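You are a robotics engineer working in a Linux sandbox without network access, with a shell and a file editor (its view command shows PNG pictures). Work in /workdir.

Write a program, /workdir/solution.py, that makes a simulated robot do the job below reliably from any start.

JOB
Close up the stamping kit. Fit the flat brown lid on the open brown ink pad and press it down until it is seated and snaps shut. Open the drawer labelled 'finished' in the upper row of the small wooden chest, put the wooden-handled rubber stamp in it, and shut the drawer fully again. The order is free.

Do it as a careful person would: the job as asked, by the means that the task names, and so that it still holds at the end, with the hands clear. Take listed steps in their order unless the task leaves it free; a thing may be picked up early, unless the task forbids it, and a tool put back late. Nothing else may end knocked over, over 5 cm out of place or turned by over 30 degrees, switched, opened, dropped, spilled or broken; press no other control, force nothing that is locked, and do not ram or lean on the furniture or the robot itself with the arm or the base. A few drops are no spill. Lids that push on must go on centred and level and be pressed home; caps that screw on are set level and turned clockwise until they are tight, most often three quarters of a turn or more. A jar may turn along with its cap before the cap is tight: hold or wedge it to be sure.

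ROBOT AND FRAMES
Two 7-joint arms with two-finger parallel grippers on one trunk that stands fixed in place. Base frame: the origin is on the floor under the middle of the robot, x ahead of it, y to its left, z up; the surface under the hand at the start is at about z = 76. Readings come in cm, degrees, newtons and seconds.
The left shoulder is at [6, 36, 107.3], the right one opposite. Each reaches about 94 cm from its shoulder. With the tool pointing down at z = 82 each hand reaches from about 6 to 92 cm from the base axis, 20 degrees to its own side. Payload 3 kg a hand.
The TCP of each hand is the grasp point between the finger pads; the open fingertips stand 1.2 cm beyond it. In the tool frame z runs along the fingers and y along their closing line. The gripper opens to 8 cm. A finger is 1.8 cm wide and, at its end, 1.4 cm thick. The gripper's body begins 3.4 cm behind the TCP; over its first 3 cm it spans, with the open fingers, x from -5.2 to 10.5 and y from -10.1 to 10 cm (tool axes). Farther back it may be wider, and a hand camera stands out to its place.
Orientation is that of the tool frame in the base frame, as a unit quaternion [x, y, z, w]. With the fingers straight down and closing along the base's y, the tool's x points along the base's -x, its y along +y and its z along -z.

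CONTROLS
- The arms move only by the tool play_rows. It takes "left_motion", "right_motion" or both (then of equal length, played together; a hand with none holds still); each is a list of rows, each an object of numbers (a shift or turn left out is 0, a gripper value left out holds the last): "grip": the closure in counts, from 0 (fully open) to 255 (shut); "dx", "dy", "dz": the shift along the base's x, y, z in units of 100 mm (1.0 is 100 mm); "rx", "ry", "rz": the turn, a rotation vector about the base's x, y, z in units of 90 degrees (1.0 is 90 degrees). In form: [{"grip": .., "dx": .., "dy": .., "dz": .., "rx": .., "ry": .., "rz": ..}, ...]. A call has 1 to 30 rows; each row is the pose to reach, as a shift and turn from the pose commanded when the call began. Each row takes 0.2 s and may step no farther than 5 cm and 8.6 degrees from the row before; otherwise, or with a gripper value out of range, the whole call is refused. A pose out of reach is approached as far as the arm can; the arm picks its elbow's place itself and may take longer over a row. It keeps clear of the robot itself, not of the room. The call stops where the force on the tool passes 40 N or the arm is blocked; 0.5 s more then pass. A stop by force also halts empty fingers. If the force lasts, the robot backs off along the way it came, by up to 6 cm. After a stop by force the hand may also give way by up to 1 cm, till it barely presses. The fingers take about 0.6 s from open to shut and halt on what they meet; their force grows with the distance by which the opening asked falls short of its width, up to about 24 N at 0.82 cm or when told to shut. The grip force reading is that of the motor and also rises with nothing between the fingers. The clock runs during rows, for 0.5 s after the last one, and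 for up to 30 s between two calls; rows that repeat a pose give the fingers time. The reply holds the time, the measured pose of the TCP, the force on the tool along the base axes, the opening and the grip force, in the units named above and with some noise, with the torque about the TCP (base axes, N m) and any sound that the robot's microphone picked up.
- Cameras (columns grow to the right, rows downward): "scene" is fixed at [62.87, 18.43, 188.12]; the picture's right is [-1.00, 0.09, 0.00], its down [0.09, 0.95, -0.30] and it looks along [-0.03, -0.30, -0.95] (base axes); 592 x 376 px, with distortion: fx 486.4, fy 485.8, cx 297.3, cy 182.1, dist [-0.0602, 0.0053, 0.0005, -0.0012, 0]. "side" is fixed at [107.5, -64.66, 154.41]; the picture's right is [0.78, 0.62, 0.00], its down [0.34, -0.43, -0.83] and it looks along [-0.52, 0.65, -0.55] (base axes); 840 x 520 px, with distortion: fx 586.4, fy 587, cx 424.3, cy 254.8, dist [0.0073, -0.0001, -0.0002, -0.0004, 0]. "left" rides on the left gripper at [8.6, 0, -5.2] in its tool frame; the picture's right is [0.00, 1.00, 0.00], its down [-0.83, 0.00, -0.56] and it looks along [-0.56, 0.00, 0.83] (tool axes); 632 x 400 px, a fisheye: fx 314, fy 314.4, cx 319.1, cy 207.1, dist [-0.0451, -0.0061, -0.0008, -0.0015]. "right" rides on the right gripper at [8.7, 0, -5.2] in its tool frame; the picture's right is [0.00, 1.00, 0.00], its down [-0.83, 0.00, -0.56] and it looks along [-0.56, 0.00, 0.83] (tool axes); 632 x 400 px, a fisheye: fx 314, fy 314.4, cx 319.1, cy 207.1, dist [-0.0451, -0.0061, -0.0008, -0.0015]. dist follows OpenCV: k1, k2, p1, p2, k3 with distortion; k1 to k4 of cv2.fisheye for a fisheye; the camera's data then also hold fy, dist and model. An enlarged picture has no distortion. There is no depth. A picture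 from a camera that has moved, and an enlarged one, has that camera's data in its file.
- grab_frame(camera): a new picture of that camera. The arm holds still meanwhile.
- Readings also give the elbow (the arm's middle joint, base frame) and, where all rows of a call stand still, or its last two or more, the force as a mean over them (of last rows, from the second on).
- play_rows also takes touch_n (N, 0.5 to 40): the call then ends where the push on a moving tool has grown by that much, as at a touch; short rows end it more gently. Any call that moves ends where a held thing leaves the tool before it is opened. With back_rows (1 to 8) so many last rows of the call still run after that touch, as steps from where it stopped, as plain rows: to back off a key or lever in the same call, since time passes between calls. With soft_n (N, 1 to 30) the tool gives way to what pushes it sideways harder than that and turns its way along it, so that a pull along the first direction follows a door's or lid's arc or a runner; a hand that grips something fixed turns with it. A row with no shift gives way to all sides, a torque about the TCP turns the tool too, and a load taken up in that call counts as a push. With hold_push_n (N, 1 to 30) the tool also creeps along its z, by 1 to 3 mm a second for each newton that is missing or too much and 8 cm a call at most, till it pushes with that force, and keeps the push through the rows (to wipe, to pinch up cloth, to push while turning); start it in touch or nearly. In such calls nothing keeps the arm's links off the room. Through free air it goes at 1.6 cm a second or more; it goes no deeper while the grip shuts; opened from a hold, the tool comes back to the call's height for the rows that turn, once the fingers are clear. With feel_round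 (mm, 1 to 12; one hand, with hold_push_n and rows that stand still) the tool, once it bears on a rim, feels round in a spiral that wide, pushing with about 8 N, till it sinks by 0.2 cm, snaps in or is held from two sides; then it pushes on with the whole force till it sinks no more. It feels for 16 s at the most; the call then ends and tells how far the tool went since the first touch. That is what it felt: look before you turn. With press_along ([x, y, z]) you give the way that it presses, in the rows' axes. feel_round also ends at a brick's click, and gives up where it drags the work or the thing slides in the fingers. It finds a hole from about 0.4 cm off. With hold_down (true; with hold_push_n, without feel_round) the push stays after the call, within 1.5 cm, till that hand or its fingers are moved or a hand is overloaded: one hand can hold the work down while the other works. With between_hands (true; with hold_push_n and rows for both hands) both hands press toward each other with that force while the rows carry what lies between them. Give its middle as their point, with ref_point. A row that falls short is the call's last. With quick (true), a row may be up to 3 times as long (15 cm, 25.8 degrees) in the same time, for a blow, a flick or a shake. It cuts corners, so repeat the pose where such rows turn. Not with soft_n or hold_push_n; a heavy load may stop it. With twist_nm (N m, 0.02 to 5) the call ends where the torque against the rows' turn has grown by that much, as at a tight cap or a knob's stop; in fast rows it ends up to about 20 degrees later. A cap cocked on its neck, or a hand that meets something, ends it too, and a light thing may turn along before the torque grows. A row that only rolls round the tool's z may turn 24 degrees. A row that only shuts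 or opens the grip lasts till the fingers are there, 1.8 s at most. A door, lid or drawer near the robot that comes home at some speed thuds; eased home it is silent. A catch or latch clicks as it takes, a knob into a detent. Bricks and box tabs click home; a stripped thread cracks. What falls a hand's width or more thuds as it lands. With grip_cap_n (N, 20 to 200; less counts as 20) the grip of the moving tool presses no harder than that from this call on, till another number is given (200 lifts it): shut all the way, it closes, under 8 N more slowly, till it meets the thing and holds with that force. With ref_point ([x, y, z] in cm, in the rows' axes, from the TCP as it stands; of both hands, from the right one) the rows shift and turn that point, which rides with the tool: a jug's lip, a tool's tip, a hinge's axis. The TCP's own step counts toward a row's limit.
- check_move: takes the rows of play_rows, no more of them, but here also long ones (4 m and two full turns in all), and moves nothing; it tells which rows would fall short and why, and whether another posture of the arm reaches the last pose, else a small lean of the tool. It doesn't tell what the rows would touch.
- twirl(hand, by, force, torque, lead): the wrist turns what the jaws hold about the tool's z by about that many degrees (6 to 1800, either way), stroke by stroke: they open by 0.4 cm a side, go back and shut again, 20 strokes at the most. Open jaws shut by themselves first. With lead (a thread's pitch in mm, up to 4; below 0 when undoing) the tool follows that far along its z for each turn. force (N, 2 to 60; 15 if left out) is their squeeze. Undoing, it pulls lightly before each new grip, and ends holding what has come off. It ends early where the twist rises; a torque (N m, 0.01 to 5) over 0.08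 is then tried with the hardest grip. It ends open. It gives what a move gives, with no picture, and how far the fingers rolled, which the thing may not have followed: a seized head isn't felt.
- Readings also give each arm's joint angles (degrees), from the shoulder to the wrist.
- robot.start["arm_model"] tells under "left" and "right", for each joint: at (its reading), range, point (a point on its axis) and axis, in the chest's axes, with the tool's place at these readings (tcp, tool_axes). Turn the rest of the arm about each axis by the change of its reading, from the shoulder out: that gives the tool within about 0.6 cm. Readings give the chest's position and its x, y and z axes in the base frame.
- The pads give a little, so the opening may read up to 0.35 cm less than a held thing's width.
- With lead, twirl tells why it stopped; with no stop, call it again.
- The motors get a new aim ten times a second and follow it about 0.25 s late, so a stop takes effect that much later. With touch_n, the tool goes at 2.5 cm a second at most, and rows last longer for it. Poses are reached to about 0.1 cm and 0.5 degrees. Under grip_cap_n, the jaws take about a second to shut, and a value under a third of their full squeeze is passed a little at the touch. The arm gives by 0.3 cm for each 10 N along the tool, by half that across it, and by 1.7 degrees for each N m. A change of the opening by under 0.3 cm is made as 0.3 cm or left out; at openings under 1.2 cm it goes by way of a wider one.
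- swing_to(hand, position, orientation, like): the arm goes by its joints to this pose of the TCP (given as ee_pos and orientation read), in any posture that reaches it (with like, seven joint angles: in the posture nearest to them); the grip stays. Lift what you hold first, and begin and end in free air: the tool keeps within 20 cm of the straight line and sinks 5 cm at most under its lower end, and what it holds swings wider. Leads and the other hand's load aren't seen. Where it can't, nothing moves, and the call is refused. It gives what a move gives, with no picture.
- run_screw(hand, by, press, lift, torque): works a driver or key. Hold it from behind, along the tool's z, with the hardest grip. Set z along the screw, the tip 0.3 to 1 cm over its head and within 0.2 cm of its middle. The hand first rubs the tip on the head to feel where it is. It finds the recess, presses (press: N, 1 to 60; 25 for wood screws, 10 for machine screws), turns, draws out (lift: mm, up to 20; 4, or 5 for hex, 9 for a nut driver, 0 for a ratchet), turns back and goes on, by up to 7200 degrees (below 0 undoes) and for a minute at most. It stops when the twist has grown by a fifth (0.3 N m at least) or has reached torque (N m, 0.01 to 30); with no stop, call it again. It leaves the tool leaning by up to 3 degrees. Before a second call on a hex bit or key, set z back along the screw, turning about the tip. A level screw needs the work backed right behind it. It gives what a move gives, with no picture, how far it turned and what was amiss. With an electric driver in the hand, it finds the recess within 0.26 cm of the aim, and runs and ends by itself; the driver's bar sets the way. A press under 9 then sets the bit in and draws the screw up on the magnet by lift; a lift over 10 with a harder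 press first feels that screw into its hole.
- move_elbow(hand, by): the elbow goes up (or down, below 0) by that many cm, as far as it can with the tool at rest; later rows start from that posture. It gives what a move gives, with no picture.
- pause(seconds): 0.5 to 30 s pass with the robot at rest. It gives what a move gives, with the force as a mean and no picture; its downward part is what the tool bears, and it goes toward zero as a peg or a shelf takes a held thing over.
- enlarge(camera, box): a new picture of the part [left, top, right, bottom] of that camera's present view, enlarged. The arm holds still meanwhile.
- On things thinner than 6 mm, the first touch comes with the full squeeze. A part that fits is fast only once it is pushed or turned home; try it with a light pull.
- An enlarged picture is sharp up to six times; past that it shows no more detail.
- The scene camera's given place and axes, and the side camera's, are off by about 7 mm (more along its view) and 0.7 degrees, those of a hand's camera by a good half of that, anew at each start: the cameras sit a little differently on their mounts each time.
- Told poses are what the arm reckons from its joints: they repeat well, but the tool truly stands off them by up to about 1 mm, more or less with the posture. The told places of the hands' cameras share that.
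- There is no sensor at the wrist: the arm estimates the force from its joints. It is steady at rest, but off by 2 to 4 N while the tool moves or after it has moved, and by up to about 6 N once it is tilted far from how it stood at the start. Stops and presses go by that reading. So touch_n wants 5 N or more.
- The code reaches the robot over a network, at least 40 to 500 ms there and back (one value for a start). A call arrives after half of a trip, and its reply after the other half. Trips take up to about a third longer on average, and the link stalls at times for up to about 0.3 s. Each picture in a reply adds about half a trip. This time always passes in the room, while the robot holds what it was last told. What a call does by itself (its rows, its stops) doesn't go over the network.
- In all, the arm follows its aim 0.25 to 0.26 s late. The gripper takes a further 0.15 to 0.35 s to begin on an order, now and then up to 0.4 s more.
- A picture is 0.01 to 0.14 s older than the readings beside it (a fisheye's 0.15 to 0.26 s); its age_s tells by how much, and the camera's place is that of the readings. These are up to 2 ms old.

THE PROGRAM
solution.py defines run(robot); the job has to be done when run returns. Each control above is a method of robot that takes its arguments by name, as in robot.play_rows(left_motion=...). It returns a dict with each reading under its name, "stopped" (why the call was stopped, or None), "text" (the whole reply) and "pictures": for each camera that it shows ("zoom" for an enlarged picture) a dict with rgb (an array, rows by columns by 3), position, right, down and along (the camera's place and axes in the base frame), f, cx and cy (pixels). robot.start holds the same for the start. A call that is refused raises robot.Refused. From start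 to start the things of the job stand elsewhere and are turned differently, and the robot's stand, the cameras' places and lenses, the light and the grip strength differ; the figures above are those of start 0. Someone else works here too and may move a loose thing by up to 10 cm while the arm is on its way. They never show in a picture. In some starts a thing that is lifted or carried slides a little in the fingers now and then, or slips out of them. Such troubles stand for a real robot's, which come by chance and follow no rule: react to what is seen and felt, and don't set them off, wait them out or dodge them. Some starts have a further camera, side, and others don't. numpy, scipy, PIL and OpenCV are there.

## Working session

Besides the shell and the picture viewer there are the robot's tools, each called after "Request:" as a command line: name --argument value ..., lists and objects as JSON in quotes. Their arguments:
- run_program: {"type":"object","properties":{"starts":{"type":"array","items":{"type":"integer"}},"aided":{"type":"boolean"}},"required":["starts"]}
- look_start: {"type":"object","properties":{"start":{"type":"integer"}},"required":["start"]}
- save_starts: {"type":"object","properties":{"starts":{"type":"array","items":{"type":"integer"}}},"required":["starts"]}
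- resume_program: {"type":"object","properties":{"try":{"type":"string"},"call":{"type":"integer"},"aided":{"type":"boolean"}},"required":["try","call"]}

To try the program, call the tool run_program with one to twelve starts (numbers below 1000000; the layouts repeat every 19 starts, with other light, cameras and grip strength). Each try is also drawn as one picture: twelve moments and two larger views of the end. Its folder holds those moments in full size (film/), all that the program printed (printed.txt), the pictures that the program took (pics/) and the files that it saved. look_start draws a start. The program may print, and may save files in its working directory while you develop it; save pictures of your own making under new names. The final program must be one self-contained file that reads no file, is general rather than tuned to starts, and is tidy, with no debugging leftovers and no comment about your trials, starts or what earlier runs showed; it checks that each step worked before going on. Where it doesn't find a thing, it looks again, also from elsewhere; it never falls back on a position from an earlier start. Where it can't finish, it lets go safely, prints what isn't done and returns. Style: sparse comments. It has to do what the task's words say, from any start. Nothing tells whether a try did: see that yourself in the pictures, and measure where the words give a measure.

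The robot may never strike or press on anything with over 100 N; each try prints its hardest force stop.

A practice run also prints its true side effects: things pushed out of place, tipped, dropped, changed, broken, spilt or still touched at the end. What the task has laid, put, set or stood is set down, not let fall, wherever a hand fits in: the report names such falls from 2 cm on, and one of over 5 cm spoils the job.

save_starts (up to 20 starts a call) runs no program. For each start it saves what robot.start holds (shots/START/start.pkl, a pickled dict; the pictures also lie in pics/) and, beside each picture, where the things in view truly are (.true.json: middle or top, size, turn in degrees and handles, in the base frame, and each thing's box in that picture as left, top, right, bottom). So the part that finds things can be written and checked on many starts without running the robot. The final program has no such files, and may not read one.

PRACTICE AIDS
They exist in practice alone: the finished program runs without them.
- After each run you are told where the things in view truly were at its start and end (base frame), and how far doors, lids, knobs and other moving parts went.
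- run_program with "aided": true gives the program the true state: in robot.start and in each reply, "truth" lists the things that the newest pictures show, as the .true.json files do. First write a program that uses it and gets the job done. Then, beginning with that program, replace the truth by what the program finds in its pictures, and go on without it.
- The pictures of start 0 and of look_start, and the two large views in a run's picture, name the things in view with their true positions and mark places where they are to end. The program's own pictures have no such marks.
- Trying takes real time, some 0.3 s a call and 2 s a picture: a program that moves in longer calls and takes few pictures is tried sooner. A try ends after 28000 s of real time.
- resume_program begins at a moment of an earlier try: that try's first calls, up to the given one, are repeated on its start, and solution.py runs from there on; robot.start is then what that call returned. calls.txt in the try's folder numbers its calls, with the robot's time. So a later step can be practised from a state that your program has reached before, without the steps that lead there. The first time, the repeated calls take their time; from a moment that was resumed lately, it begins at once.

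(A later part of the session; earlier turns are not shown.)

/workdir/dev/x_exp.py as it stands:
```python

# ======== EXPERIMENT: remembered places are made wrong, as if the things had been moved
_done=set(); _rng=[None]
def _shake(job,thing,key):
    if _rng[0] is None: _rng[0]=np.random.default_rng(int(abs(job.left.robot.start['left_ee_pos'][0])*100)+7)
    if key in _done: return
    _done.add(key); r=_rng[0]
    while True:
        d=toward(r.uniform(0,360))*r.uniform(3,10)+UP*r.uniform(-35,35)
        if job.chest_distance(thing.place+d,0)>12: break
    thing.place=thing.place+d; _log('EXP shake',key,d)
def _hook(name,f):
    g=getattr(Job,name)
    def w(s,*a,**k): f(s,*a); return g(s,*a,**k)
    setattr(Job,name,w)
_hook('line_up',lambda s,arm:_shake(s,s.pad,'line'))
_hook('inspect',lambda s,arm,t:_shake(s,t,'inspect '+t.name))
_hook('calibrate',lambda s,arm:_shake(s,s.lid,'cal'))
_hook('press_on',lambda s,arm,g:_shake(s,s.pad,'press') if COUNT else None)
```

```bash
cd /workdir; ls; ls dev; cat dev/build.sh; wc -l dev/p*.py solution.py
```

```text
dev
pics
runs
shots
solution.py
start0
summ.py
tmp
build.sh
ds.py
ed.py
kin.py
lib.py
mech_base.py
mont.py
old_p1.txt
old_p1b.txt
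old_p2.txt
old_p2b.txt
old_p3.txt
old_p3b.txt
p1_geom.py
p2_view.py
p3_find.py
p4_arm.py
p5_job.py
summ.py
t1.py
t10.py
t11.py
t12.py
t13.py
t14.py
t15.py
t16.py
t17.py
t18.py
t19.py
t2.py
t20.py
t21.py
t22.py
t23.py
t24.py
t25.py
t26.py
t27.py
t28.py
t29.py
t3.py
t30.py
t31.py
t32.py
t4.py
t5.py
t6.py
t7.py
t8.py
t9.py
v0.py
x_drop.py
x_exp.py
z_dev.py
#!/bin/sh
cd /workdir/dev
if [ "$1" = final ]; then cat p[1-5]_*.py > ../solution.py
elif [ "$1" = exp ]; then (cat p[1-5]_*.py z_dev.py; echo "MODE='$2'; COUNT=$3"; cat x_exp.py) > ../solution.py
else cat p[1-5]_*.py z_dev.py > ../solution.py; fi
python3 -c "
import ast;ast.parse(open('/workdir/solution.py').read())" && wc -l ../solution.py
   193 dev/p1_geom.py
   139 dev/p2_view.py
   185 dev/p3_find.py
    93 dev/p4_arm.py
   482 dev/p5_job.py
  1092 solution.py
  2184 total
```

```bash
cd /workdir; cat dev/p1_geom.py dev/p2*.py
```

```text
"""Close up the stamping kit: stamp into the 'finished' drawer, lid onto the ink pad.

Lengths are in cm and angles in degrees, in the base frame.
"""
from collections import namedtuple
from contextlib import suppress
from functools import cached_property

import cv2
import numpy as np
from scipy.ndimage import maximum_filter
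from scipy.optimize import least_squares
from scipy.spatial.transform import Rotation

TABLE = 76.0
UP = np.array([0.0, 0.0, 1.0])
DOWN = np.diag([-1.0, 1.0, -1.0])
TIP = 1.2  # fingertips beyond the TCP
PALM = 3.4  # gripper body behind the TCP


# ---------------------------------------------------------------- geometry

def turn(axes, *angles):
    return Rotation.from_euler(axes, angles if len(angles) > 1 else angles[0], degrees=True).as_matrix()


def tool(yaw, tilt=0.0, roll=0.0):
    """Tool axes: fingers down, leaning by tilt toward the heading yaw, the camera behind them."""
    return turn("ZYX", yaw, -tilt, roll) @ DOWN


def attitude(axes):
    """Yaw, tilt and roll of these tool axes."""
    return Rotation.from_matrix(axes @ DOWN).as_euler("ZYX", degrees=True) * (1, -1, 1)


def nearest(angle, to, period=180.0):
    return to + (angle - to + period / 2) % period - period / 2


def unit(v):
    return v / (np.linalg.norm(v, axis=-1, keepdims=True) + 1e-12)


def heading(v):
    return float(np.degrees(np.arctan2(v[1], v[0])))


def at_height(p, z):
    return np.array([p[0], p[1], z])


def gap(a, b):
    return float(np.hypot(a[0] - b[0], a[1] - b[1]))


def toward(yaw):
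    return turn("z", yaw)[:, 0]


def distance_to(points, place, half):
    """Distance in plan from a rectangle at place (x, y, yaw) with these half sizes."""
    local = (points[..., :2] - place[:2]) @ turn("z", place[2])[:2, :2]
    return np.linalg.norm(np.maximum(np.abs(local) - half, 0), axis=-1)


class Prism:
    """Upright box or cylinder with rounded edges, as a part of a thing's shape."""

    def __init__(self, length, width, z0, z1, rounding=0.0, sides=4, centre=(0.0, 0.0), sharp_foot=False):
        half = np.array([length, width]) / 2 - rounding
        if sides == 4:
            ring = np.array([[1, 1], [-1, 1], [-1, -1], [1, -1]]) * half
        else:
            a = np.arange(sides) * 2 * np.pi / sides
            ring = np.c_[np.cos(a), np.sin(a)] * half
        ring = ring + centre
        self.rounding, self.sides, self.sharp_foot = rounding, sides, sharp_foot
        self.low = np.c_[ring, np.full(sides, z0 + (0 if sharp_foot else rounding))]
        self.high = np.c_[ring, np.full(sides, z1 - rounding)]
        self.walls = unit(np.cross(np.roll(self.low, -1, 0) - self.low, UP))
        self.normals = np.vstack([self.walls, UP, -UP])
        self.limits = np.r_[(self.walls * self.low).sum(1) + rounding, z1, -z0]

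    def span(self, eye, points, grow=0.0):
        """Where the rays from eye (0) through the points (1) enter and leave; enter > leave is a miss."""
        rate = (points - eye) @ self.normals.T
        t = (self.limits + grow - self.normals @ eye) / np.where(np.abs(rate) < 1e-9, 1e-9, rate)
        return np.where(rate < 0, t, -np.inf).max(1), np.where(rate >= 0, t, np.inf).min(1)

    def edges(self, eye, spacing):
        """Points, tangents, outward normals and kinds (0 crease, 1 silhouette, 2 at the foot) of the edges in sight."""
        n = self.sides
        starts = np.vstack([self.high, self.low, self.low])
        runs = np.vstack([np.roll(self.high, -1, 0), np.roll(self.low, -1, 0), self.high]) - starts
        is_foot, is_post = np.arange(3 * n) // n == 1, np.arange(3 * n) // n == 2
        faces = np.tile(np.arange(n), 3), np.r_[np.full(n, n), np.full(n, n + 1), np.roll(np.arange(n), 1)]
        facing = self.normals @ eye > self.limits - self.rounding * (np.arange(n + 2) <= n + (not self.sharp_foot))
        silhouette = facing[faces[0]] != facing[faces[1]]
        shown = silhouette | (facing[faces[0]] & ~(is_post & (n > 4)))
        count = shown * np.maximum(1, np.rint(np.linalg.norm(runs, axis=1) / spacing).astype(int))
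        k = np.repeat(np.arange(3 * n), count)
        share = (np.cumsum(count)[k] - np.arange(len(k)) - 0.5) / count[k]
        points, along = starts[k] + share[:, None] * runs[k], unit(runs[k])
        across = unit(np.cross(points - eye, along))
        across *= np.sign(((points - (self.low + self.high).mean(0) / 2) * across).sum(1, keepdims=True) + 1e-9)
        one, other = (self.normals[f[k]] for f in faces)
        bulge = np.where((is_foot & self.sharp_foot)[k, None], one, np.where(silhouette[k, None], across, unit(one + other)))
        return np.c_[points + self.rounding * bulge, along, across, (silhouette * (1 + is_foot))[k]]


# How an edge shows, going outward: weights of brightness, redness and yellowness, and whether either sign will do.
NONE, ANY = (0, 0, 0, 0), (1, 0, 0, 1)
OFF_BROWN, ONTO_BROWN, OFF_WHITE = (0.7, -3, 0, 0), (0, 3, 1.5, 0), (-1, 0, 3, 0)

# A prism with the look of its edges: against the room, against other parts, between its faces and at its foot.
Part = namedtuple("Part", "prism rim inner crease foot", defaults=(NONE,) * 4)


def outline(shape, eye, spacing):
    """Visible edge samples of a list of parts: point, tangent, outward normal and look."""
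    out = []
    for part in shape:
        e = part.prism.edges(eye, spacing)
        hidden, kind = np.zeros(len(e), bool), e[:, 9].astype(int)
        for other in shape:
            if other is not part:
                enter, leave = other.prism.span(eye, e[:, :3])
                hidden |= (enter < leave) & (enter < 0.995)
                kind[(enter < leave) & (kind == 1)] = 3
        look = np.array([part.crease, part.rim, part.foot, part.inner], float)[kind]
        out.append(np.c_[e[:, :9], look][~hidden & look.any(1)])
    return np.vstack(out)


LID_TOP, PAD_TOP, SEAT = 1.1, 1.3, 0.7
LID_BODY = Prism(9.2, 6.0, 0, LID_TOP, 0.15, sharp_foot=True)
LID = [Part(LID_BODY, OFF_BROWN)]
HELD_LID = [Part(LID_BODY, OFF_BROWN, foot=OFF_BROWN)]
PAD = [Part(Prism(9.38, 6.1, 0, SEAT, 0.08, sharp_foot=True), OFF_BROWN),
       Part(Prism(7.77, 4.62, SEAT, PAD_TOP, sharp_foot=True), inner=ONTO_BROWN)]
STAMP = [Part(Prism(5.0, 3.5, 0.45, 2.55, 0.22), ANY, ANY, ANY),
         Part(Prism(1.1, 1.1, 2.55, 4.45, sides=8), ANY, ANY),
         Part(Prism(2.45, 2.45, 4.35, 5.9, 0.4, sides=16), ANY, ANY, NONE, ANY)]
RUBBER = [Part(Prism(4.7, 3.2, 0, 0.45), ANY, ANY, NONE, ANY)]

# A way to rest: the thing's axes and origin over its place, the height and width to grip it at, and its symmetry.
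Rest = namedtuple("Rest", "axes origin grip width period")
FLAT = Rest(np.eye(3), (0, 0, 0), 1.45, 6.0, 180)
STANDING = Rest(turn("z", 90), (0, 0, 0), 5.3, 2.45, 180)
LYING = (Rest(turn("zy", 90, 90), (-1.8, 0, 1.75), 3.4, 5.0, 360), Rest(turn("y", 90), (-1.8, 0, 2.5), 4.8, 3.5, 360))


def resting(place, rest=FLAT):
    """Axes and origin of a thing at place (x, y, yaw), followed by lift, tilt and roll if it lies on something."""
    yaw, lift, tilt, roll = (*place[2:], 0, 0, 0)[:4]
    frame = tool(yaw, tilt, roll) @ DOWN
    return frame @ rest.axes, at_height(place, TABLE + lift) + frame @ rest.origin


# The chest's frame lies on the table under the middle knobs, with x pointing into the chest.
COLUMNS, KNOB_Z = (-12.8, 0.0, 12.8), (13.4, 3.8)
FRONT, LABEL_OVER_KNOB, DRAWER_FLOOR, CHEST_TOP, PULL = 1.8, 3.6, 11.1, 20.0, 11.7
CHEST_BODY = Prism(21.5, 40.5, 0, CHEST_TOP + 0.5, centre=(9.2, 0))


def label(column, knob_z=KNOB_Z[0]):
    z = knob_z + LABEL_OVER_KNOB
    return Part(Prism(0.02, 6.0, z - 0.9, z + 0.9, centre=(FRONT, column)), OFF_WHITE, OFF_WHITE, NONE, OFF_WHITE)


# The word 'finished' in the labels' handwriting, at 0.06 by 0.08 cm a character.
WORD = """
........................................................
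.......#...........................#................#...
.....####........................####..............###..
.....#..#........................##.#.............##.#..
....##.##.#...........#.........##.##.............##.#..
....##.#.###.........##.........##.#..............#..#..
...####.........................###..............##.#...
..#########..##.###..##....#...#######...###....#####...
...##...###..######.##....##...#######..#####.######....
...##.#.##..#######.##...####..######..##.##.##..##.....
...##.#.##..###.##..##..##.##..###.##..####..##..##.....
...##.#.#######.#########.########.#################....
...##.#..##..#...##..##...####..#...##...###..##..#.....
...##.#.................................................
...####.................................................
...###..................................................
........................................................
........................................................
"""


# ---------------------------------------------------------------- pictures

def blur(image, sigma):
    return cv2.GaussianBlur(image, (0, 0), sigma)


class View:
    """A hand camera's picture. mount is that camera's shared correction: a shift and a turn in its own axes."""

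    def __init__(self, picture, mount, tcp, axes, opening):
        self.lens, self.mount, self.tcp, self.axes = picture, mount, tcp, axes
        self.rgb = picture["rgb"]
        self.told = np.array(picture["position"], float)
        self.told_axes = Rotation.from_matrix(np.array([picture[k] for k in ("right", "down", "along")]).T).as_matrix()
        self.fingers = [Prism(2.4, 4.4, -4.5, TIP + 0.2, centre=(0, s * (opening / 2 + 1.9))) for s in (-1, 1)]
        self.fingers.append(Prism(8, 21, -12, -PALM - 0.6))
        r, g, b = np.log(blur(self.rgb.astype(np.float32), 0.8) + 6).transpose(2, 0, 1)
        self.channels = np.dstack([g, r - g, g - b])

    @cached_property
    def edge_field(self):
        """Brightness edges as a doubled-angle direction field, of length up to 1."""
        g = self.channels[..., 0]
        dv, du = np.gradient(blur(g, 0.6) - 0.8 * blur(g, 4))
        return blur(np.dstack([du * du - dv * dv, 2 * du * dv]), 1) / (blur(du * du + dv * dv, 1) + 0.012 ** 2)[..., None]

    @cached_property
    def stamp_colours(self):
        """How far each pixel has the hue of wood, judged by the table's, and of red rubber, each from 0 to 1."""
        hues = self.channels[self.channels[..., 0] > 3.5][:, 1:]
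        count, *bins = np.histogram2d(*hues.T, bins=np.arange(-0.2, 1.0, 0.01))
        table = [b[k] for b, k in zip(bins, np.unravel_index(blur(count, 1.5).argmax(), count.shape))]
        red, yellow = (self.channels[..., 1:] - table).transpose(2, 0, 1)
        return np.float32(np.clip(np.dstack([yellow - np.maximum(red, 0) + 0.14, red - 0.3]) / 0.07, 0, 1))

    def camera(self, mount=None):
        m = self.mount if mount is None else mount
        return self.told + self.told_axes @ m[:3], self.told_axes @ Rotation.from_rotvec(m[3:], degrees=True).as_matrix()

    def project(self, points, mount=None):
        eye, axes = self.camera(mount)
        x, y, z = np.moveaxis((points - eye) @ axes, -1, 0)
        lens = self.lens
        if lens.get("model") == "fisheye":
            r = np.hypot(x, y) + 1e-9
            a = np.minimum(np.arctan2(r, z), 1.3)
            gain = a * np.polyval([*lens["dist"][::-1], 1], a * a) / r
        else:
            gain = 1 / np.maximum(z, 1e-3)
        return np.stack([x * gain * lens["f"] + lens["cx"], y * gain * lens.get("fy", lens["f"]) + lens["cy"]], -1)

    def sees(self, points, blockers=()):
        """Which points lie in the picture, clear of the fingers and of the (prism, axes, origin) blockers."""
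        flat = points.reshape(-1, 3)
        eye, axes = self.camera()
        uv = self.project(flat)
        ok = (uv > 3).all(1) & (uv < np.array(self.rgb.shape[1::-1]) - 4).all(1) & (unit(flat - eye) @ axes[:, 2] > 0.53)
        for part, frame, origin in [(f, self.axes, self.tcp) for f in self.fingers] + list(blockers):
            enter, leave = part.span((eye - origin) @ frame, (flat - origin) @ frame)
            ok &= ~((enter < leave) & (enter < 0.99) & (leave > 0))
        return ok.reshape(points.shape[:-1])

    def sample(self, uv, image=None):
        uv = uv.astype(np.float32)
        return cv2.remap(self.channels if image is None else image, uv[..., 0], uv[..., 1], cv2.INTER_LINEAR,
                         borderMode=cv2.BORDER_REPLICATE)

    def edge_samples(self, shape, axes, origin, spacing, blockers=()):
        """The shape's edge samples in sight: points in its own frame, pixels, picture normals, channel weights."""
        e = outline(shape, (self.camera()[0] - origin) @ axes, spacing)
        e = e[self.sees(e[:, :3] @ axes.T + origin, blockers)]
        uv, ahead, aside = (self.project(p @ axes.T + origin) for p in
                            (e[:, :3], e[:, :3] + 0.05 * e[:, 3:6], e[:, :3] + 0.05 * e[:, 6:9]))
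        normal = unit(ahead - uv)[:, ::-1] * [1, -1]
        normal *= np.sign(((aside - uv) * normal).sum(1, keepdims=True) + 1e-12)
        return e[:, :3], uv, normal, e[:, 9:]

    def find_edges(self, uv, normal, look, reach):
        """Offset along each normal of the best edge within reach pixels, and its strength."""
        steps = np.arange(-reach - 5, reach + 5.25, 0.5)
        lines = uv[:, None] + steps[None, :, None] * normal[:, None]
        side = normal[:, None, ::-1] * [1, -1]
        profile = sum(self.sample(lines + s * side) for s in (-2, -1, 0, 1, 2)) / 5
        profile = (profile * look[:, None, :3]).sum(2)
        slope = np.gradient(profile, 0.5, axis=1)
        slope = cv2.GaussianBlur(slope, (9, 1), 1.3) - 0.7 * cv2.GaussianBlur(slope, (21, 1), 7)
        slope = np.where(look[:, 3:] > 0, np.abs(slope), slope)
        merit = np.where(np.abs(steps) <= reach, slope * (1 - 0.5 * (steps / reach) ** 2), -np.inf)
        k, rows = merit.argmax(1), np.arange(len(uv))
        before, peak, after = slope[rows, k - 1], slope[rows, k], slope[rows, k + 1]
        shift = np.clip((before - after) / (2 * np.minimum(before - 2 * peak + after, -1e-9)), -1, 1)
        return steps[k] + 0.5 * shift, peak


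Edges = namedtuple("Edges", "view points normal target weight play")
Fit = namedtuple("Fit", "x quality")


def fit(views, shape, place, x0, slack, reaches=(8, 4, 2.5, 2), faint=0.02, blockers=(), mount=None):
    """Fit a shape's edges to the pictures.

    place(x, view) gives the shape's axes and origin; x may stray from x0 by about slack. If a mount is given,
    it is fitted too, in place. The quality is the share of edge samples that agree, in the worst view.
    """
    n = len(x0)
    prior, slack = np.array(x0, float), np.array(slack, float)
    x = prior.copy()
    if mount is not None:
        x, prior, slack = np.r_[x, mount], np.r_[prior, np.zeros(6)], np.r_[slack, np.full(6, 0.4)]
    for reach in reaches:
        data = []
        for view in views:
            axes, origin = place(x[:n], view)
            distance = np.linalg.norm(view.camera()[0] - origin)
            points, uv, normal, look = view.edge_samples(shape, axes, origin, max(0.15, distance / 90), blockers)
            if len(points) < 12:
                return Fit(x[:n], 0.0)
            play = max(1.2, 24 / distance)
            offset, strength = view.find_edges(uv, normal, look, max(reach, round(1.7 * play)))
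            data.append(Edges(view, points, normal, (uv * normal).sum(1) + offset, np.clip(strength / faint - 0.3, 0, 1), play))

        def misses(p, edges):
            axes, origin = place(p[:n], edges.view)
            uv = edges.view.project(edges.points @ axes.T + origin, None if mount is None else p[n:])
            return (uv * edges.normal).sum(1) - edges.target

        def cost(p):
            terms = [(p - prior) / slack]
            for edges in data:
                miss, soft = misses(p, edges), max(edges.play / 2, reach / 4)
                terms.append(np.sign(miss) * soft * np.sqrt(np.log1p((miss / soft) ** 2) * edges.weight * 60 / len(miss)))
            return np.concatenate(terms)

        x = x + least_squares(lambda d: cost(x + d), np.zeros(len(x)), x_scale=slack, max_nfev=12).x
        if mount is not None:
            mount[:] = x[n:]
    return Fit(x[:n], min(float(np.mean((np.abs(misses(x, e)) < e.play) * e.weight)) for e in data))
```

```bash
cd /workdir; cat dev/p3*.py dev/p4*.py
```

```text
# ---------------------------------------------------------------- finding things

WORK_AREA = (20.0, 95.0, -62.0, 48.0)
Sighting = namedtuple("Sighting", "score place rest")


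def around(p, radius):
    return p[0] - radius, p[0] + radius, p[1] - radius, p[1] + radius


def plan_view(view, area, level, cell, blockers=()):
    """The picture's channels laid flat at a level, the cells' places, and which are in sight."""
    x, y = np.meshgrid(np.arange(area[0], area[1], cell), np.arange(area[2], area[3], cell), indexing="ij")
    points = np.dstack([x, y, np.full(x.shape, level)])
    return view.sample(view.project(points)), points, view.sees(points, blockers)


def peaks(score, size, floor, count):
    found = np.argwhere((score == maximum_filter(score, size)) & (score > floor))
    return sorted(map(tuple, found), key=lambda ij: -score[ij])[:count]


def average(image, mask):
    """The mean under a mask, centred on each cell in turn."""
    return cv2.filter2D(image.astype(np.float32), -1, np.float32(mask / mask.sum()), borderType=cv2.BORDER_CONSTANT)


def find_flats(view, area, blockers):
    """Brown rectangles of the pad's size, sorted into lids and open pads."""
    cell = 0.25
    plan, points, seen = plan_view(view, area, TABLE + 0.9, cell, blockers)
    brown = np.where(seen, 3 * plan[..., 1] - 0.7 * plan[..., 0], 0)
    grid = np.dstack(np.mgrid[-28:29, -28:29]) * cell

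    def bands(yaw):
        u, v = np.moveaxis(grid @ turn("z", yaw)[:2, :2], -1, 0)
        sides = [[(np.abs(b) < length) & (np.abs(a - half - d) < 0.26) for d in (-0.4, 0.75)]
                 for a, b, half, length in ((u, v, 4.65, 2.6), (-u, v, 4.65, 2.6), (v, u, 3.05, 4.2), (-v, u, 3.05, 4.2))]
        return np.array(sides), (np.abs(u) < 3.3) & (np.abs(v) < 1.7)

    yaws = np.arange(0, 180, 7.5)
    scores = []
    for yaw in yaws:
        sides = bands(yaw)[0]
        steps = np.sort([average(brown, inside) - average(brown, outside) for inside, outside in sides], 0)
        whole = average(seen, sides.any((0, 1))) > 0.97
        scores.append(whole * np.minimum((2 * steps[0] + steps[1]) / 3, 3 * steps[0] + 0.2))
    best, found = np.max(scores, 0), {"lid": [], "pad": []}
    padded = np.pad(plan, ((28, 28), (28, 28), (0, 0)), mode="edge")
    for i, j in peaks(best, 21, 0.2, 8):
        yaw = yaws[np.argmax([s[i, j] for s in scores])]
        sides, middle = bands(yaw)
        patch = padded[i:i + 57, j:j + 57]
        frame, table = (np.median(patch[sides[:, k].any(0)], 0) for k in (0, 1))
        frame, middle = frame - table, np.median(patch[middle], 0) - table
        name = "lid" if middle[1] > max(0.09, frame[1] - 0.05) else "pad" if middle[0] < -0.5 else None
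        if name and frame[1] > 0.03:
            found[name].append(Sighting(float(best[i, j]), np.array([*points[i, j, :2], yaw]), FLAT))
    return found


def find_fallen_lid(view, area, blockers):
    """Lid-sized rectangles that are brown throughout, also on top of the pad."""
    cell = 0.25
    plan, points, seen = plan_view(view, area, TABLE + 1.5, cell, blockers)
    if seen.sum() < 400:
        return []
    redness = np.clip((plan[..., 1] - np.percentile(plan[seen][:, 1], 40)) / 0.1 - 0.5, 0, 1)
    grid = np.dstack(np.mgrid[-28:29, -28:29]) * cell
    yaws, scores = np.arange(0, 180, 7.5), []
    for yaw in yaws:
        out = distance_to(grid, (0, 0, yaw), (4.5, 2.9))
        scores.append(average(redness * seen, out == 0) - average(np.where(seen, redness, 1), (out > 0.3) & (out < 1.6)))
    best = np.max(scores, 0)
    return [Sighting(float(best[ij]), np.array([*points[ij][:2], yaws[np.argmax(scores, 0)[ij]]]), FLAT)
            for ij in peaks(best, 21, 0.5, 3)]


def wood_spots(view, area, blockers):
    """Places, seen steeply enough, where wood shows edges in more than one direction."""
    _, points, seen = plan_view(view, area, TABLE + 2.5, 0.25, blockers)
    uv = view.project(points)
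    wood = cv2.erode(seen * view.sample(uv, view.stamp_colours).max(2), np.ones((3, 3)))
    field = view.sample(uv, view.edge_field) * wood[..., None]
    spread = blur(np.linalg.norm(field, axis=2), 6) - 0.8 * np.linalg.norm(blur(field, 6), axis=2)
    return [points[ij] for ij in peaks(spread * (unit(view.told - points)[..., 2] > 0.45), 21, 0.03, 12)]


def clutter(view, spot):
    """How busy the picture is round a spot."""
    a = np.radians(np.arange(0, 360, 6))
    ring = np.vstack([spot + r * np.c_[np.cos(a), np.sin(a), 0 * a] for r in (5, 6, 7)])
    ring = ring[view.sees(ring)]
    if len(ring) < 30:
        return 1.0
    return float(np.median(np.linalg.norm(view.sample(view.project(ring)[None], view.edge_field), axis=2)))


def stamp_shape(rest):
    return STAMP if rest is STANDING else STAMP + RUBBER


def stamp_scores(view, place, rest, blockers, shifts):
    """How well the stamp's block, and its handle and rubber, show at this place, for each shift in the picture."""
    points, uv, normal, _ = view.edge_samples(stamp_shape(rest), *resting(place, rest), 0.4, blockers)
    if len(uv) < 45:
        return np.zeros(len(shifts))
    weight = 1 / np.exp(-np.square(uv[:, None] - uv).sum(2) / 16).sum(1)
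    uv = uv + shifts[:, None]
    doubled = np.c_[normal[:, 0] ** 2 - normal[:, 1] ** 2, 2 * normal[:, 0] * normal[:, 1]]
    agree = (view.sample(uv, view.edge_field) * doubled).sum(2)
    wood, red = view.sample(uv - 3 * normal, view.stamp_colours).transpose(2, 0, 1)
    agree = (agree + 0.5) * np.where(points[:, 2] < 0.2, red, np.maximum(wood, red)) - 0.5
    on_block = weight * (np.abs(points[:, 2] - 1.4) < 1.2)
    block, others = (agree @ w / (w.sum() + 0.03 * weight.sum()) for w in (on_block, weight - on_block))
    return (block + others + np.minimum(block, others)) / 3


def match_stamp(view, spot, rest, blockers):
    """The place near a spot where the stamp, resting this way, shows best."""
    centre = at_height(spot, TABLE + 3)
    rate = view.project(centre + np.eye(3)) - view.project(centre)
    best = Sighting(0.0, np.array([*spot[:2], 0.0]), rest)
    for step, count, turns in ((0.25, 16, np.arange(0, rest.period, 12)), (0.08, 6, np.arange(-8, 9, 4))):
        shifts = step * np.mgrid[-count:count + 1, -count:count + 1, 0:1].reshape(3, -1).T
        for place in best.place + np.outer(turns, UP):
            scores = stamp_scores(view, place, rest, blockers, shifts @ rate)
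            if scores.max() > best.score:
                best = Sighting(float(scores.max()), place + shifts[scores.argmax()], rest)
    return best


def find_stamps(view, spots, rests, blockers):
    found = []
    for spot in spots:
        best = max((match_stamp(view, spot, rest, blockers) for rest in rests), key=lambda s: s.score)
        found.append(best._replace(score=best.score - 0.2 * clutter(view, at_height(best.place, TABLE + 1.5))))
    return sorted((s for s in found if s.score > 0.15), key=lambda s: -s.score)


def find_chest(views):
    """Search for two rows of three white labels over brass knobs."""
    x, y, yaw = np.meshgrid(np.arange(50, 105, 0.5), np.arange(-40, 50, 0.8), np.arange(-30, 31, 3.0), indexing="ij")
    cos, sin = np.cos(np.radians(yaw)), np.sin(np.radians(yaw))
    total = np.zeros(x.shape)
    area, cell = (40, 115, -60, 70), 0.25
    for view in views:
        for knob_z in KNOB_Z:
            for depth, height, contrast in ((0.0, knob_z, 0.15), (FRONT, knob_z + LABEL_OVER_KNOB, -0.05)):
                plan, _, seen = plan_view(view, area, TABLE + height, cell)
                spot = np.clip((blur(plan[..., 2], 1.5) - blur(plan[..., 2], 8)) / contrast, -0.3, 1) * seen
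                for column in COLUMNS:
                    i = np.rint((x + cos * depth - sin * column - area[0]) / cell).astype(int)
                    j = np.rint((y + sin * depth + cos * column - area[2]) / cell).astype(int)
                    total += spot[i, j]
    k = np.unravel_index(total.argmax(), total.shape)
    return Sighting(float(total[k]) / (12 * len(views)), np.array([x[k], y[k], yaw[k]]), FLAT)


def word_match(view, chest, column):
    """How well the label of an upper drawer reads 'finished', from -1 to 1."""
    axes, origin = resting(chest)
    y, z = np.meshgrid(np.arange(2.4, -2.4, -0.06), np.arange(0.88, -0.88, -0.08))
    points = np.dstack([np.full(y.shape, FRONT), y + column, z + KNOB_Z[0] + LABEL_OVER_KNOB])
    ink = -view.sample(view.project(points @ axes.T + origin))[..., 0]
    word = np.array([[c == "#" for c in row] for row in WORD.split()], np.float32)
    return float(cv2.matchTemplate(*(blur(a, 0.9) - blur(a, 4) for a in (ink, word)), cv2.TM_CCOEFF_NORMED).max())


def floor_edges(view, corner, axes):
    """The share of a drawer floor's middle that shows sharp edges; bare wood has next to none."""
    points = corner + np.mgrid[6:14:80j, -2.8:2.8:56j, 0:1][..., 0].T @ axes.T
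    return float(np.mean(np.linalg.norm(view.sample(view.project(points), blur(view.edge_field, 1.5)), axis=2) > 0.6))


def bare_table(view, blockers):
    """Points on the table's plane and how far bare wood reaches round each."""
    cell = 0.5
    plan, points, seen = plan_view(view, WORK_AREA, TABLE, cell, blockers)
    plan = blur(plan, 0.8)
    tint = np.abs(plan - np.median(plan[seen], 0))[..., 1:].max(2)
    bare = seen & (np.abs(plan - blur(plan, 3))[..., 0] < 0.07) & (tint < 0.12)
    return points.reshape(-1, 3), cell * cv2.distanceTransform(np.pad(bare, 1).astype(np.uint8), cv2.DIST_L2, 5)[1:-1, 1:-1].ravel()


# ---------------------------------------------------------------- arms

class Trouble(Exception):
    """A step did not work out."""


def counts(width):
    return int(round(255 * (1 - width / 8)))


class Arm:
    def __init__(self, robot, side):
        self.robot, self.side = robot, side
        self.sign = 1 if side == "left" else -1
        self.shoulder = np.array([6.0, 36.0 * self.sign, 107.3])
        self.mount, self.calibrated = np.zeros(6), False
        self.load, self.yaw, self.heard = None, 0.0, ""
        self.read(robot.start)

    def read(self, reply):
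        self.pos = np.array(reply[self.side + "_ee_pos"], float)
        self.axes = Rotation.from_quat(reply[self.side + "_orientation"]).as_matrix()
        self.opening, self.force = reply[self.side + "_opening"], np.array(reply[self.side + "_ft_force"])
        self.swivel = reply[self.side + "_joint angles"][2]
        yaw, self.tilt, self.roll = attitude(self.axes)
        self.yaw = nearest(yaw, self.yaw, 360)

    def pose(self):
        return np.array([*self.pos, self.yaw, self.tilt, self.roll])

    def outward(self, p):
        return heading(at_height(p, 0) - self.shoulder)

    def reaches(self, p, spare=0.0):
        return gap(p, self.shoulder) < 77 - spare and self.sign * p[1] > -27

    def play(self, rows, **options):
        reply = self.robot.play_rows(**{self.side + "_motion": rows}, **options)
        self.read(reply)
        self.heard += str(reply.get("heard", ""))
        if self.load and (self.opening < 0.6 * self.load.rest.width or "left the tool" in str(reply["stopped"])):
            thing, self.load = self.load, None
            thing.lose(np.array([*self.pos[:2], self.yaw]))
            raise Trouble(f"the {thing.name} slipped out of the fingers")
        return reply

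    def move(self, pos, yaw=None, tilt=None, step=4.0, slack=0.6, roll=0.0, **options):
        """Go straight to a pose, eased in and out. With touch_n, tells whether a touch ended the move."""
        goal = np.array([*pos, self.yaw if yaw is None else yaw, self.tilt if tilt is None else tilt, roll])
        count = np.inf
        while count > 22:
            start = self.pose()
            way = goal - start
            count = int(max(np.linalg.norm(way[:3]) / step, np.linalg.norm(way[3:]) / 6.5)) + 3
            shares = np.cumsum([min(i + 1, 3, count - i) for i in range(count)])
            rows = []
            for pose in start + np.outer(shares[:22] / shares[-1], way):
                spin = Rotation.from_matrix(tool(*pose[3:]) @ self.axes.T).as_rotvec(degrees=True)
                rows.append(dict(zip(("dx", "dy", "dz", "rx", "ry", "rz"), np.r_[(pose - start)[:3] / 10, spin / 90].tolist())))
            reply = self.play(rows + rows[-1:], **options)
            if reply["stopped"]:
                if "touch_n" in options:
                    return True
                raise Trouble(f"the {self.side} arm was stopped: {reply['stopped']}")
            if count > 22 and np.linalg.norm(self.pose() - start) < 0.5 * np.linalg.norm(pose - start):
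                break
        if np.linalg.norm(self.pos - goal[:3]) > slack:
            raise Trouble(f"the {self.side} arm fell short")
        return False

    def raise_elbow(self):
        if abs(self.swivel) > 30 and not self.load:
            self.read(self.robot.move_elbow(hand=self.side, by=30))

    def jaws(self, width):
        self.play([{"grip": counts(width)}] * 3)

    def release(self, clearance):
        self.load = None
        self.jaws(min(8.0, self.opening + clearance))

    def look(self):
        picture = self.robot.grab_frame(camera=self.side)["pictures"][self.side]
        return View(picture, self.mount, self.pos, self.axes, self.opening)

    def zoom(self, view, point, radius):
        centre = view.project(point)
        half = view.lens["f"] * radius / np.linalg.norm(point - view.told)
        box = np.clip(np.r_[centre - half, centre + half], 0, view.rgb.shape[1::-1] * 2).astype(int).tolist()
        picture = self.robot.enlarge(camera=self.side, box=box)["pictures"]["zoom"]
        return View(picture, self.mount, self.pos, self.axes, self.opening)
```

```bash
cd /workdir; cat -n dev/p5*.py | sed 's/^ *//' | cut -c1-140 | head -250
```

```text
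1	
2	
3	# ---------------------------------------------------------------- the job
4	
5	VANTAGES = ((50, -24, 40), (52, 18, 40), (44, -4, 28), (44, -40, 28), (62, -24, 28), (44, 24, 28), (62, 2, 34))
6	CALIBRATION_VIEWS = ((-5, -8, 18, 0), (-5, 8, 18, 0), (0, 0, 9.5, 0), (0, 0, 11, 65), (0, 0, 11, -65))
7	CARRY = 5.0
8	# Grips to try in turn where a neighbour is in the fingers' way: shift along the thing, as a share of its width, and extra opening.
9	GRIPS = ((0.0, 2.5), (0.0, 0.7), (0.5, 0.7), (-0.5, 0.7))
10	HAND_PLAN = np.array([(x, y, 0) for x in np.linspace(-10.5, 5.2, 5) for y in np.linspace(-10.1, 10.1, 5)])
11	
12	
13	class Thing:
14	    def __init__(self, name, shape, rest, sure):
15	        self.name, self.shape, self.rest, self.sure = name, shape, rest, sure
16	        self.place, self.fallen, self.ruled_out, self.bumps = None, False, [], 0
17	
18	    def pose(self, place, view=None):
19	        return resting(place, self.rest)
20	
21	    def grasp(self, yaw):
22	        """Where the TCP takes it with the hand at this heading, and the hand's tilt and roll."""
23	        frame, origin = resting(self.place)
24	        lean = attitude(frame @ tool(yaw - self.place[2]))[1:] if self.rest is FLAT else (0.0, 0.0)
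25	        return origin + self.rest.grip * frame[:, 2], *lean
26	
27	    def lose(self, place):
28	        self.place, self.fallen = place, True
29	
30	
31	class Job:
32	    def __init__(self, robot):
33	        self.arms = self.left, self.right = Arm(robot, "left"), Arm(robot, "right")
34	        self.lid = Thing("lid", LID, FLAT, 0.6)
35	        self.pad = Thing("pad", PAD, FLAT, 0.35)
36	        self.stamp = Thing("stamp", STAMP, STANDING, 0.37)
37	        self.chest, self.column, self.out = None, None, 0.0
38	
39	    # ---- getting about
40	
41	    def chest_point(self, x, y, z):
42	        axes, origin = resting(self.chest)
43	        return origin + axes @ (x, y, z)
44	
45	    def chest_distance(self, points, out):
46	        if self.chest is None:
47	            return np.inf
48	        axes, origin = resting(self.chest)
49	        local = (points - origin) @ axes
50	        return min(distance_to(local, (9.3, 0, 0), (10.1, 19.8)).min(),
51	                   distance_to(local, (-out / 2, self.column or 0, 0), (out / 2 + 0.8, 6)).min())
52	
53	    def blockers(self):
54	        if self.chest is None:
55	            return []
56	        drawer = Prism(self.out + 2, 12, 9.5, 19.5, centre=(-self.out / 2, self.column or 0))
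57	        return [(part, *resting(self.chest)) for part in (CHEST_BODY, drawer)]
58	
59	    def travel(self, arm, pos, yaw, tilt=0.0, slack=0.6):
60	        """Go to a pose over the top of whatever lies on the way, with the other arm parked."""
61	        for other in self.arms:
62	            if other is not arm and other.sign * other.pos[1] < 50:
63	                self.park(other)
64	        self.go_over(arm, np.array(pos, float), yaw, tilt, slack)
65	
66	    def go_over(self, arm, pos, yaw, tilt, slack):
67	        way = np.linspace(arm.pos, pos, 20)
68	        by_chest = [self.chest_distance(point, self.out) < 12.5 for point in way]
69	        low = TABLE + (arm.load.rest.grip + CARRY if arm.load else TIP + 7.5)
70	        if arm.load and any(by_chest) and np.argmax(by_chest) > 2:
71	            self.go_over(arm, at_height(way[np.argmax(by_chest) - 1], low), yaw, tilt, np.inf)
72	        safe = low + (CHEST_TOP - (2.5 if arm.load else 5) if any(by_chest) else 0)
73	        if gap(arm.pos, pos) < 1.5 and abs(yaw - arm.yaw) < 10:
74	            safe = 0
75	        step = 3.0 if arm.load else 4.0
76	        if arm.pos[2] < safe - 0.5:
77	            arm.move(at_height(arm.pos, safe), step=step, slack=3)
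78	        if safe:
79	            arm.raise_elbow()
80	        arm.move(at_height(pos, max(pos[2], safe)), yaw, tilt, step, slack if pos[2] >= safe else 3)
81	        if pos[2] < safe:
82	            arm.move(pos, yaw, tilt, step, slack)
83	
84	    def park(self, arm):
85	        if arm.pos[2] < TABLE + 24:
86	            arm.move(at_height(arm.pos, TABLE + 26), slack=np.inf)
87	        self.go_over(arm, np.array([36.0, 54.0 * arm.sign, TABLE + 44]), 0.0, 0.0, np.inf)
88	
89	    def grip_yaw(self, arm, thing, place, out):
90	        """A heading of the hand that suits the thing, the wrist and the chest, or None."""
91	        twists = (0, 15, -15, 30, -30, 45, -45, 60, -60, 75, -75, 90) if thing.rest is STANDING else (0,)
92	        outward = arm.outward(place)
93	        for twist in twists:
94	            options = [nearest(place[2] + twist + flip, outward, 360) for flip in (0, 180)]
95	            for yaw in sorted(options, key=lambda a: abs(a - outward)):
96	                hand = at_height(place, 0) + HAND_PLAN @ turn("z", yaw).T
97	                if abs(yaw - outward) < 105 and self.chest_distance(hand, out) > 0.5:
98	                    return yaw
99	        return None
100	
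101	    def arm_for(self, thing, preferred, spare=0.0):
102	        if thing.place is None:
103	            self.search([thing])
104	        for arm in (preferred, *self.arms):
105	            if arm.reaches(thing.place, spare):
106	                return arm
107	        return min(self.arms, key=lambda arm: gap(arm.shoulder, thing.place))
108	
109	    # ---- looking
110	
111	    def overlook(self, x, y, height):
112	        arm = self.left if y > -10 else self.right
113	        self.travel(arm, (min(x, 66), y, TABLE + height), 0.0, -15.0, np.inf)
114	        return arm.look()
115	
116	    def sightings(self, view, thing, area, spots=()):
117	        blockers = self.blockers()
118	        if thing is self.lid and thing.fallen:
119	            return find_fallen_lid(view, area, blockers)
120	        if thing is not self.stamp:
121	            return find_flats(view, area, blockers)[thing.name]
122	        rests = (STANDING, *LYING) if thing.fallen else (STANDING,)
123	        return find_stamps(view, [*spots, *wood_spots(view, area, blockers)], rests, blockers)
124	
125	    def search(self, things, views=()):
126	        """Look from one place after another until the things are seen well, and keep the best sightings."""
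127	        known = [(t.place[0] + 2, t.place[1], 28) for t in things if t.place is not None]
128	        best, unsure = {}, things
129	        for source in [*views[::-1], *known, *VANTAGES]:
130	            view = source if isinstance(source, View) else self.overlook(*source)
131	            for thing in unsure:
132	                for seen in self.sightings(view, thing, WORK_AREA):
133	                    doubt = 0.15 * sum(gap(seen.place, p) < 3 for p in thing.ruled_out)
134	                    if thing not in best or seen.score - doubt > best[thing].score:
135	                        best[thing] = seen._replace(score=seen.score - doubt)
136	            unsure = [t for t in things if t not in best or best[t].score < t.sure]
137	            if not unsure:
138	                break
139	        for thing in things:
140	            thing.place, thing.rest = best[thing][1:] if thing in best else (None, thing.rest)
141	        if not best:
142	            thing.fallen = True
143	            raise Trouble(f"the {thing.name} is nowhere to be seen")
144	
145	    def refit(self, view, thing, blockers=()):
146	        """Take the thing's exact place from a close picture, if it shows there."""
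147	        blockers = [*self.blockers(), *blockers]
148	        if thing is self.stamp:
149	            found = self.sightings(view, thing, around(thing.place, 13), [thing.place])
150	            if not found or found[0].score < (0.2 if gap(found[0].place, thing.place) < 0.3 else 0.27):
151	                return False
152	            thing.rest = found[0].rest
153	            thing.place = fit([view], stamp_shape(thing.rest), thing.pose, found[0].place, (0.2, 0.2, 4), (3, 2), 0.01, blockers).x
154	            return True
155	        if thing.fallen:
156	            starts = [(*s.place, lift, 0, 0) for s in self.sightings(view, thing, around(thing.place, 18)) for lift in (0, 0.7, 1.3)]
157	            fits = [fit([view], LID, thing.pose, start, (1, 1, 8, 0.5, 6, 6), (12, 7, 3, 2), blockers=blockers) for start in starts]
158	            result = max(fits, key=lambda f: f.quality, default=Fit(None, 0.0))
159	            if result.quality > 0.5:
160	                thing.place = result.x
161	            return result.quality > 0.5
162	        result = fit([view], thing.shape, thing.pose, thing.place, (1, 1, 8), (14, 7, 3, 2), blockers=blockers)
163	        if result.quality < 0.8:
164	            starts = [s.place for s in find_flats(view, around(thing.place, 18), blockers)[thing.name]]
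165	            result = max([result] + [fit([view], thing.shape, thing.pose, p, (1, 1, 8), blockers=blockers) for p in starts],
166	                         key=lambda f: f.quality)
167	        if result.quality > 0.6:
168	            thing.place = result.x
169	        return result.quality > 0.6
170	
171	    def missing(self, thing, why="was not where it had been seen"):
172	        thing.ruled_out.append(thing.place)
173	        self.search([thing])
174	        raise Trouble(f"the {thing.name} {why}")
175	
176	    def inspect(self, arm, thing):
177	        """Hover over a thing until a close picture confirms its place; gives the heading to grip it with."""
178	        self.calibrate(arm)
179	        for _ in range(4):
180	            yaw = self.grip_yaw(arm, thing, thing.place, self.out)
181	            if yaw is None or not gap(arm.shoulder, thing.place) < 81:
182	                self.missing(thing, f"was out of the {arm.side} hand's way")
183	            self.travel(arm, at_height(thing.place, TABLE + thing.rest.grip + 8), yaw, slack=np.inf)
184	            if not self.refit(arm.look(), thing):
185	                self.missing(thing)
186	            wanted = self.grip_yaw(arm, thing, thing.place, self.out)
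187	            if gap(arm.pos, thing.place) < 1.5 and wanted is not None and abs(wanted - yaw) < 20:
188	                return wanted
189	        self.missing(thing, "could not be got under the hand")
190	
191	    def calibrate(self, arm):
192	        """Find how the hand's camera really sits, from several views of the lid or the pad."""
193	        if arm.calibrated:
194	            return
195	        flats = [t for t in (self.lid, self.pad) if t.place is not None and gap(t.place, arm.shoulder) < 82]
196	        if not flats:
197	            self.search([self.lid, self.pad])
198	            raise Trouble("there is nothing to calibrate the camera on")
199	        thing = min(flats, key=lambda t: len(t.ruled_out))
200	        views, outward = [], arm.outward(thing.place)
201	        for ahead, aside, height, twist in CALIBRATION_VIEWS:
202	            pos = at_height(thing.place, TABLE + height) + turn("z", outward) @ (ahead, aside, 0)
203	            pos -= toward(self.chest[2]) * max(0.0, 13 - self.chest_distance(pos, self.out))
204	            self.travel(arm, pos, outward + twist, slack=np.inf)
205	            views.append(arm.look())
206	            if len(views) == 1:
207	                thing.place = next((s.place for s in self.sightings(views[0], thing, around(thing.place, 18))), thing.place)
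208	            result = fit(views, thing.shape, thing.pose, thing.place, (2, 2, 10), (22, 12, 6, 3, 2),
209	                         blockers=self.blockers(), mount=arm.mount)
210	            if result.quality < 0.55:
211	                arm.mount[:] = 0
212	                self.missing(thing)
213	            thing.place = result.x
214	        arm.calibrated = True
215	
216	    def survey(self):
217	        views = []
218	        for vantage in VANTAGES:
219	            views.append(self.overlook(*vantage))
220	            seen = find_chest(views[-1:])
221	            if seen.score > 0.6 and len(views) > 1:
222	                self.chest = seen.place
223	                return self.search([self.lid, self.pad, self.stamp], views)
224	        raise Trouble("the chest is nowhere to be seen")
225	
226	    def view_chest(self):
227	        self.travel(self.left, self.chest_point(-12.5, 0, 32), self.chest[2], 12.0, np.inf)
228	        return self.left.look()
229	
230	    def read_chest(self):
231	        """Take the chest's exact place and find the upper drawer whose label reads 'finished'."""
232	        if self.chest is None:
233	            self.survey()
234	        if self.column is not None:
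235	            return
236	        self.calibrate(self.left)
237	        view = self.view_chest()
238	        labels = [label(c, z) for c in COLUMNS for z in KNOB_Z]
239	        result = fit([view], labels, lambda x, _: resting(x), find_chest([view]).place, (2, 2, 5), (10, 6, 3, 2))
240	        if result.quality < 0.6:
241	            self.chest = None
242	            raise Trouble("the chest's labels do not show")
243	        self.chest = result.x
244	        zooms = [self.left.zoom(view, self.chest_point(FRONT, c, KNOB_Z[0] + LABEL_OVER_KNOB), 4.5) for c in COLUMNS]
245	        matches = [word_match(zoom, self.chest, c) for zoom, c in zip(zooms, COLUMNS)]
246	        if max(matches) < 0.72:
247	            raise Trouble("no label reads 'finished'")
248	        self.column = COLUMNS[int(np.argmax(matches))]
249	
250	    def measure_drawer(self):
```

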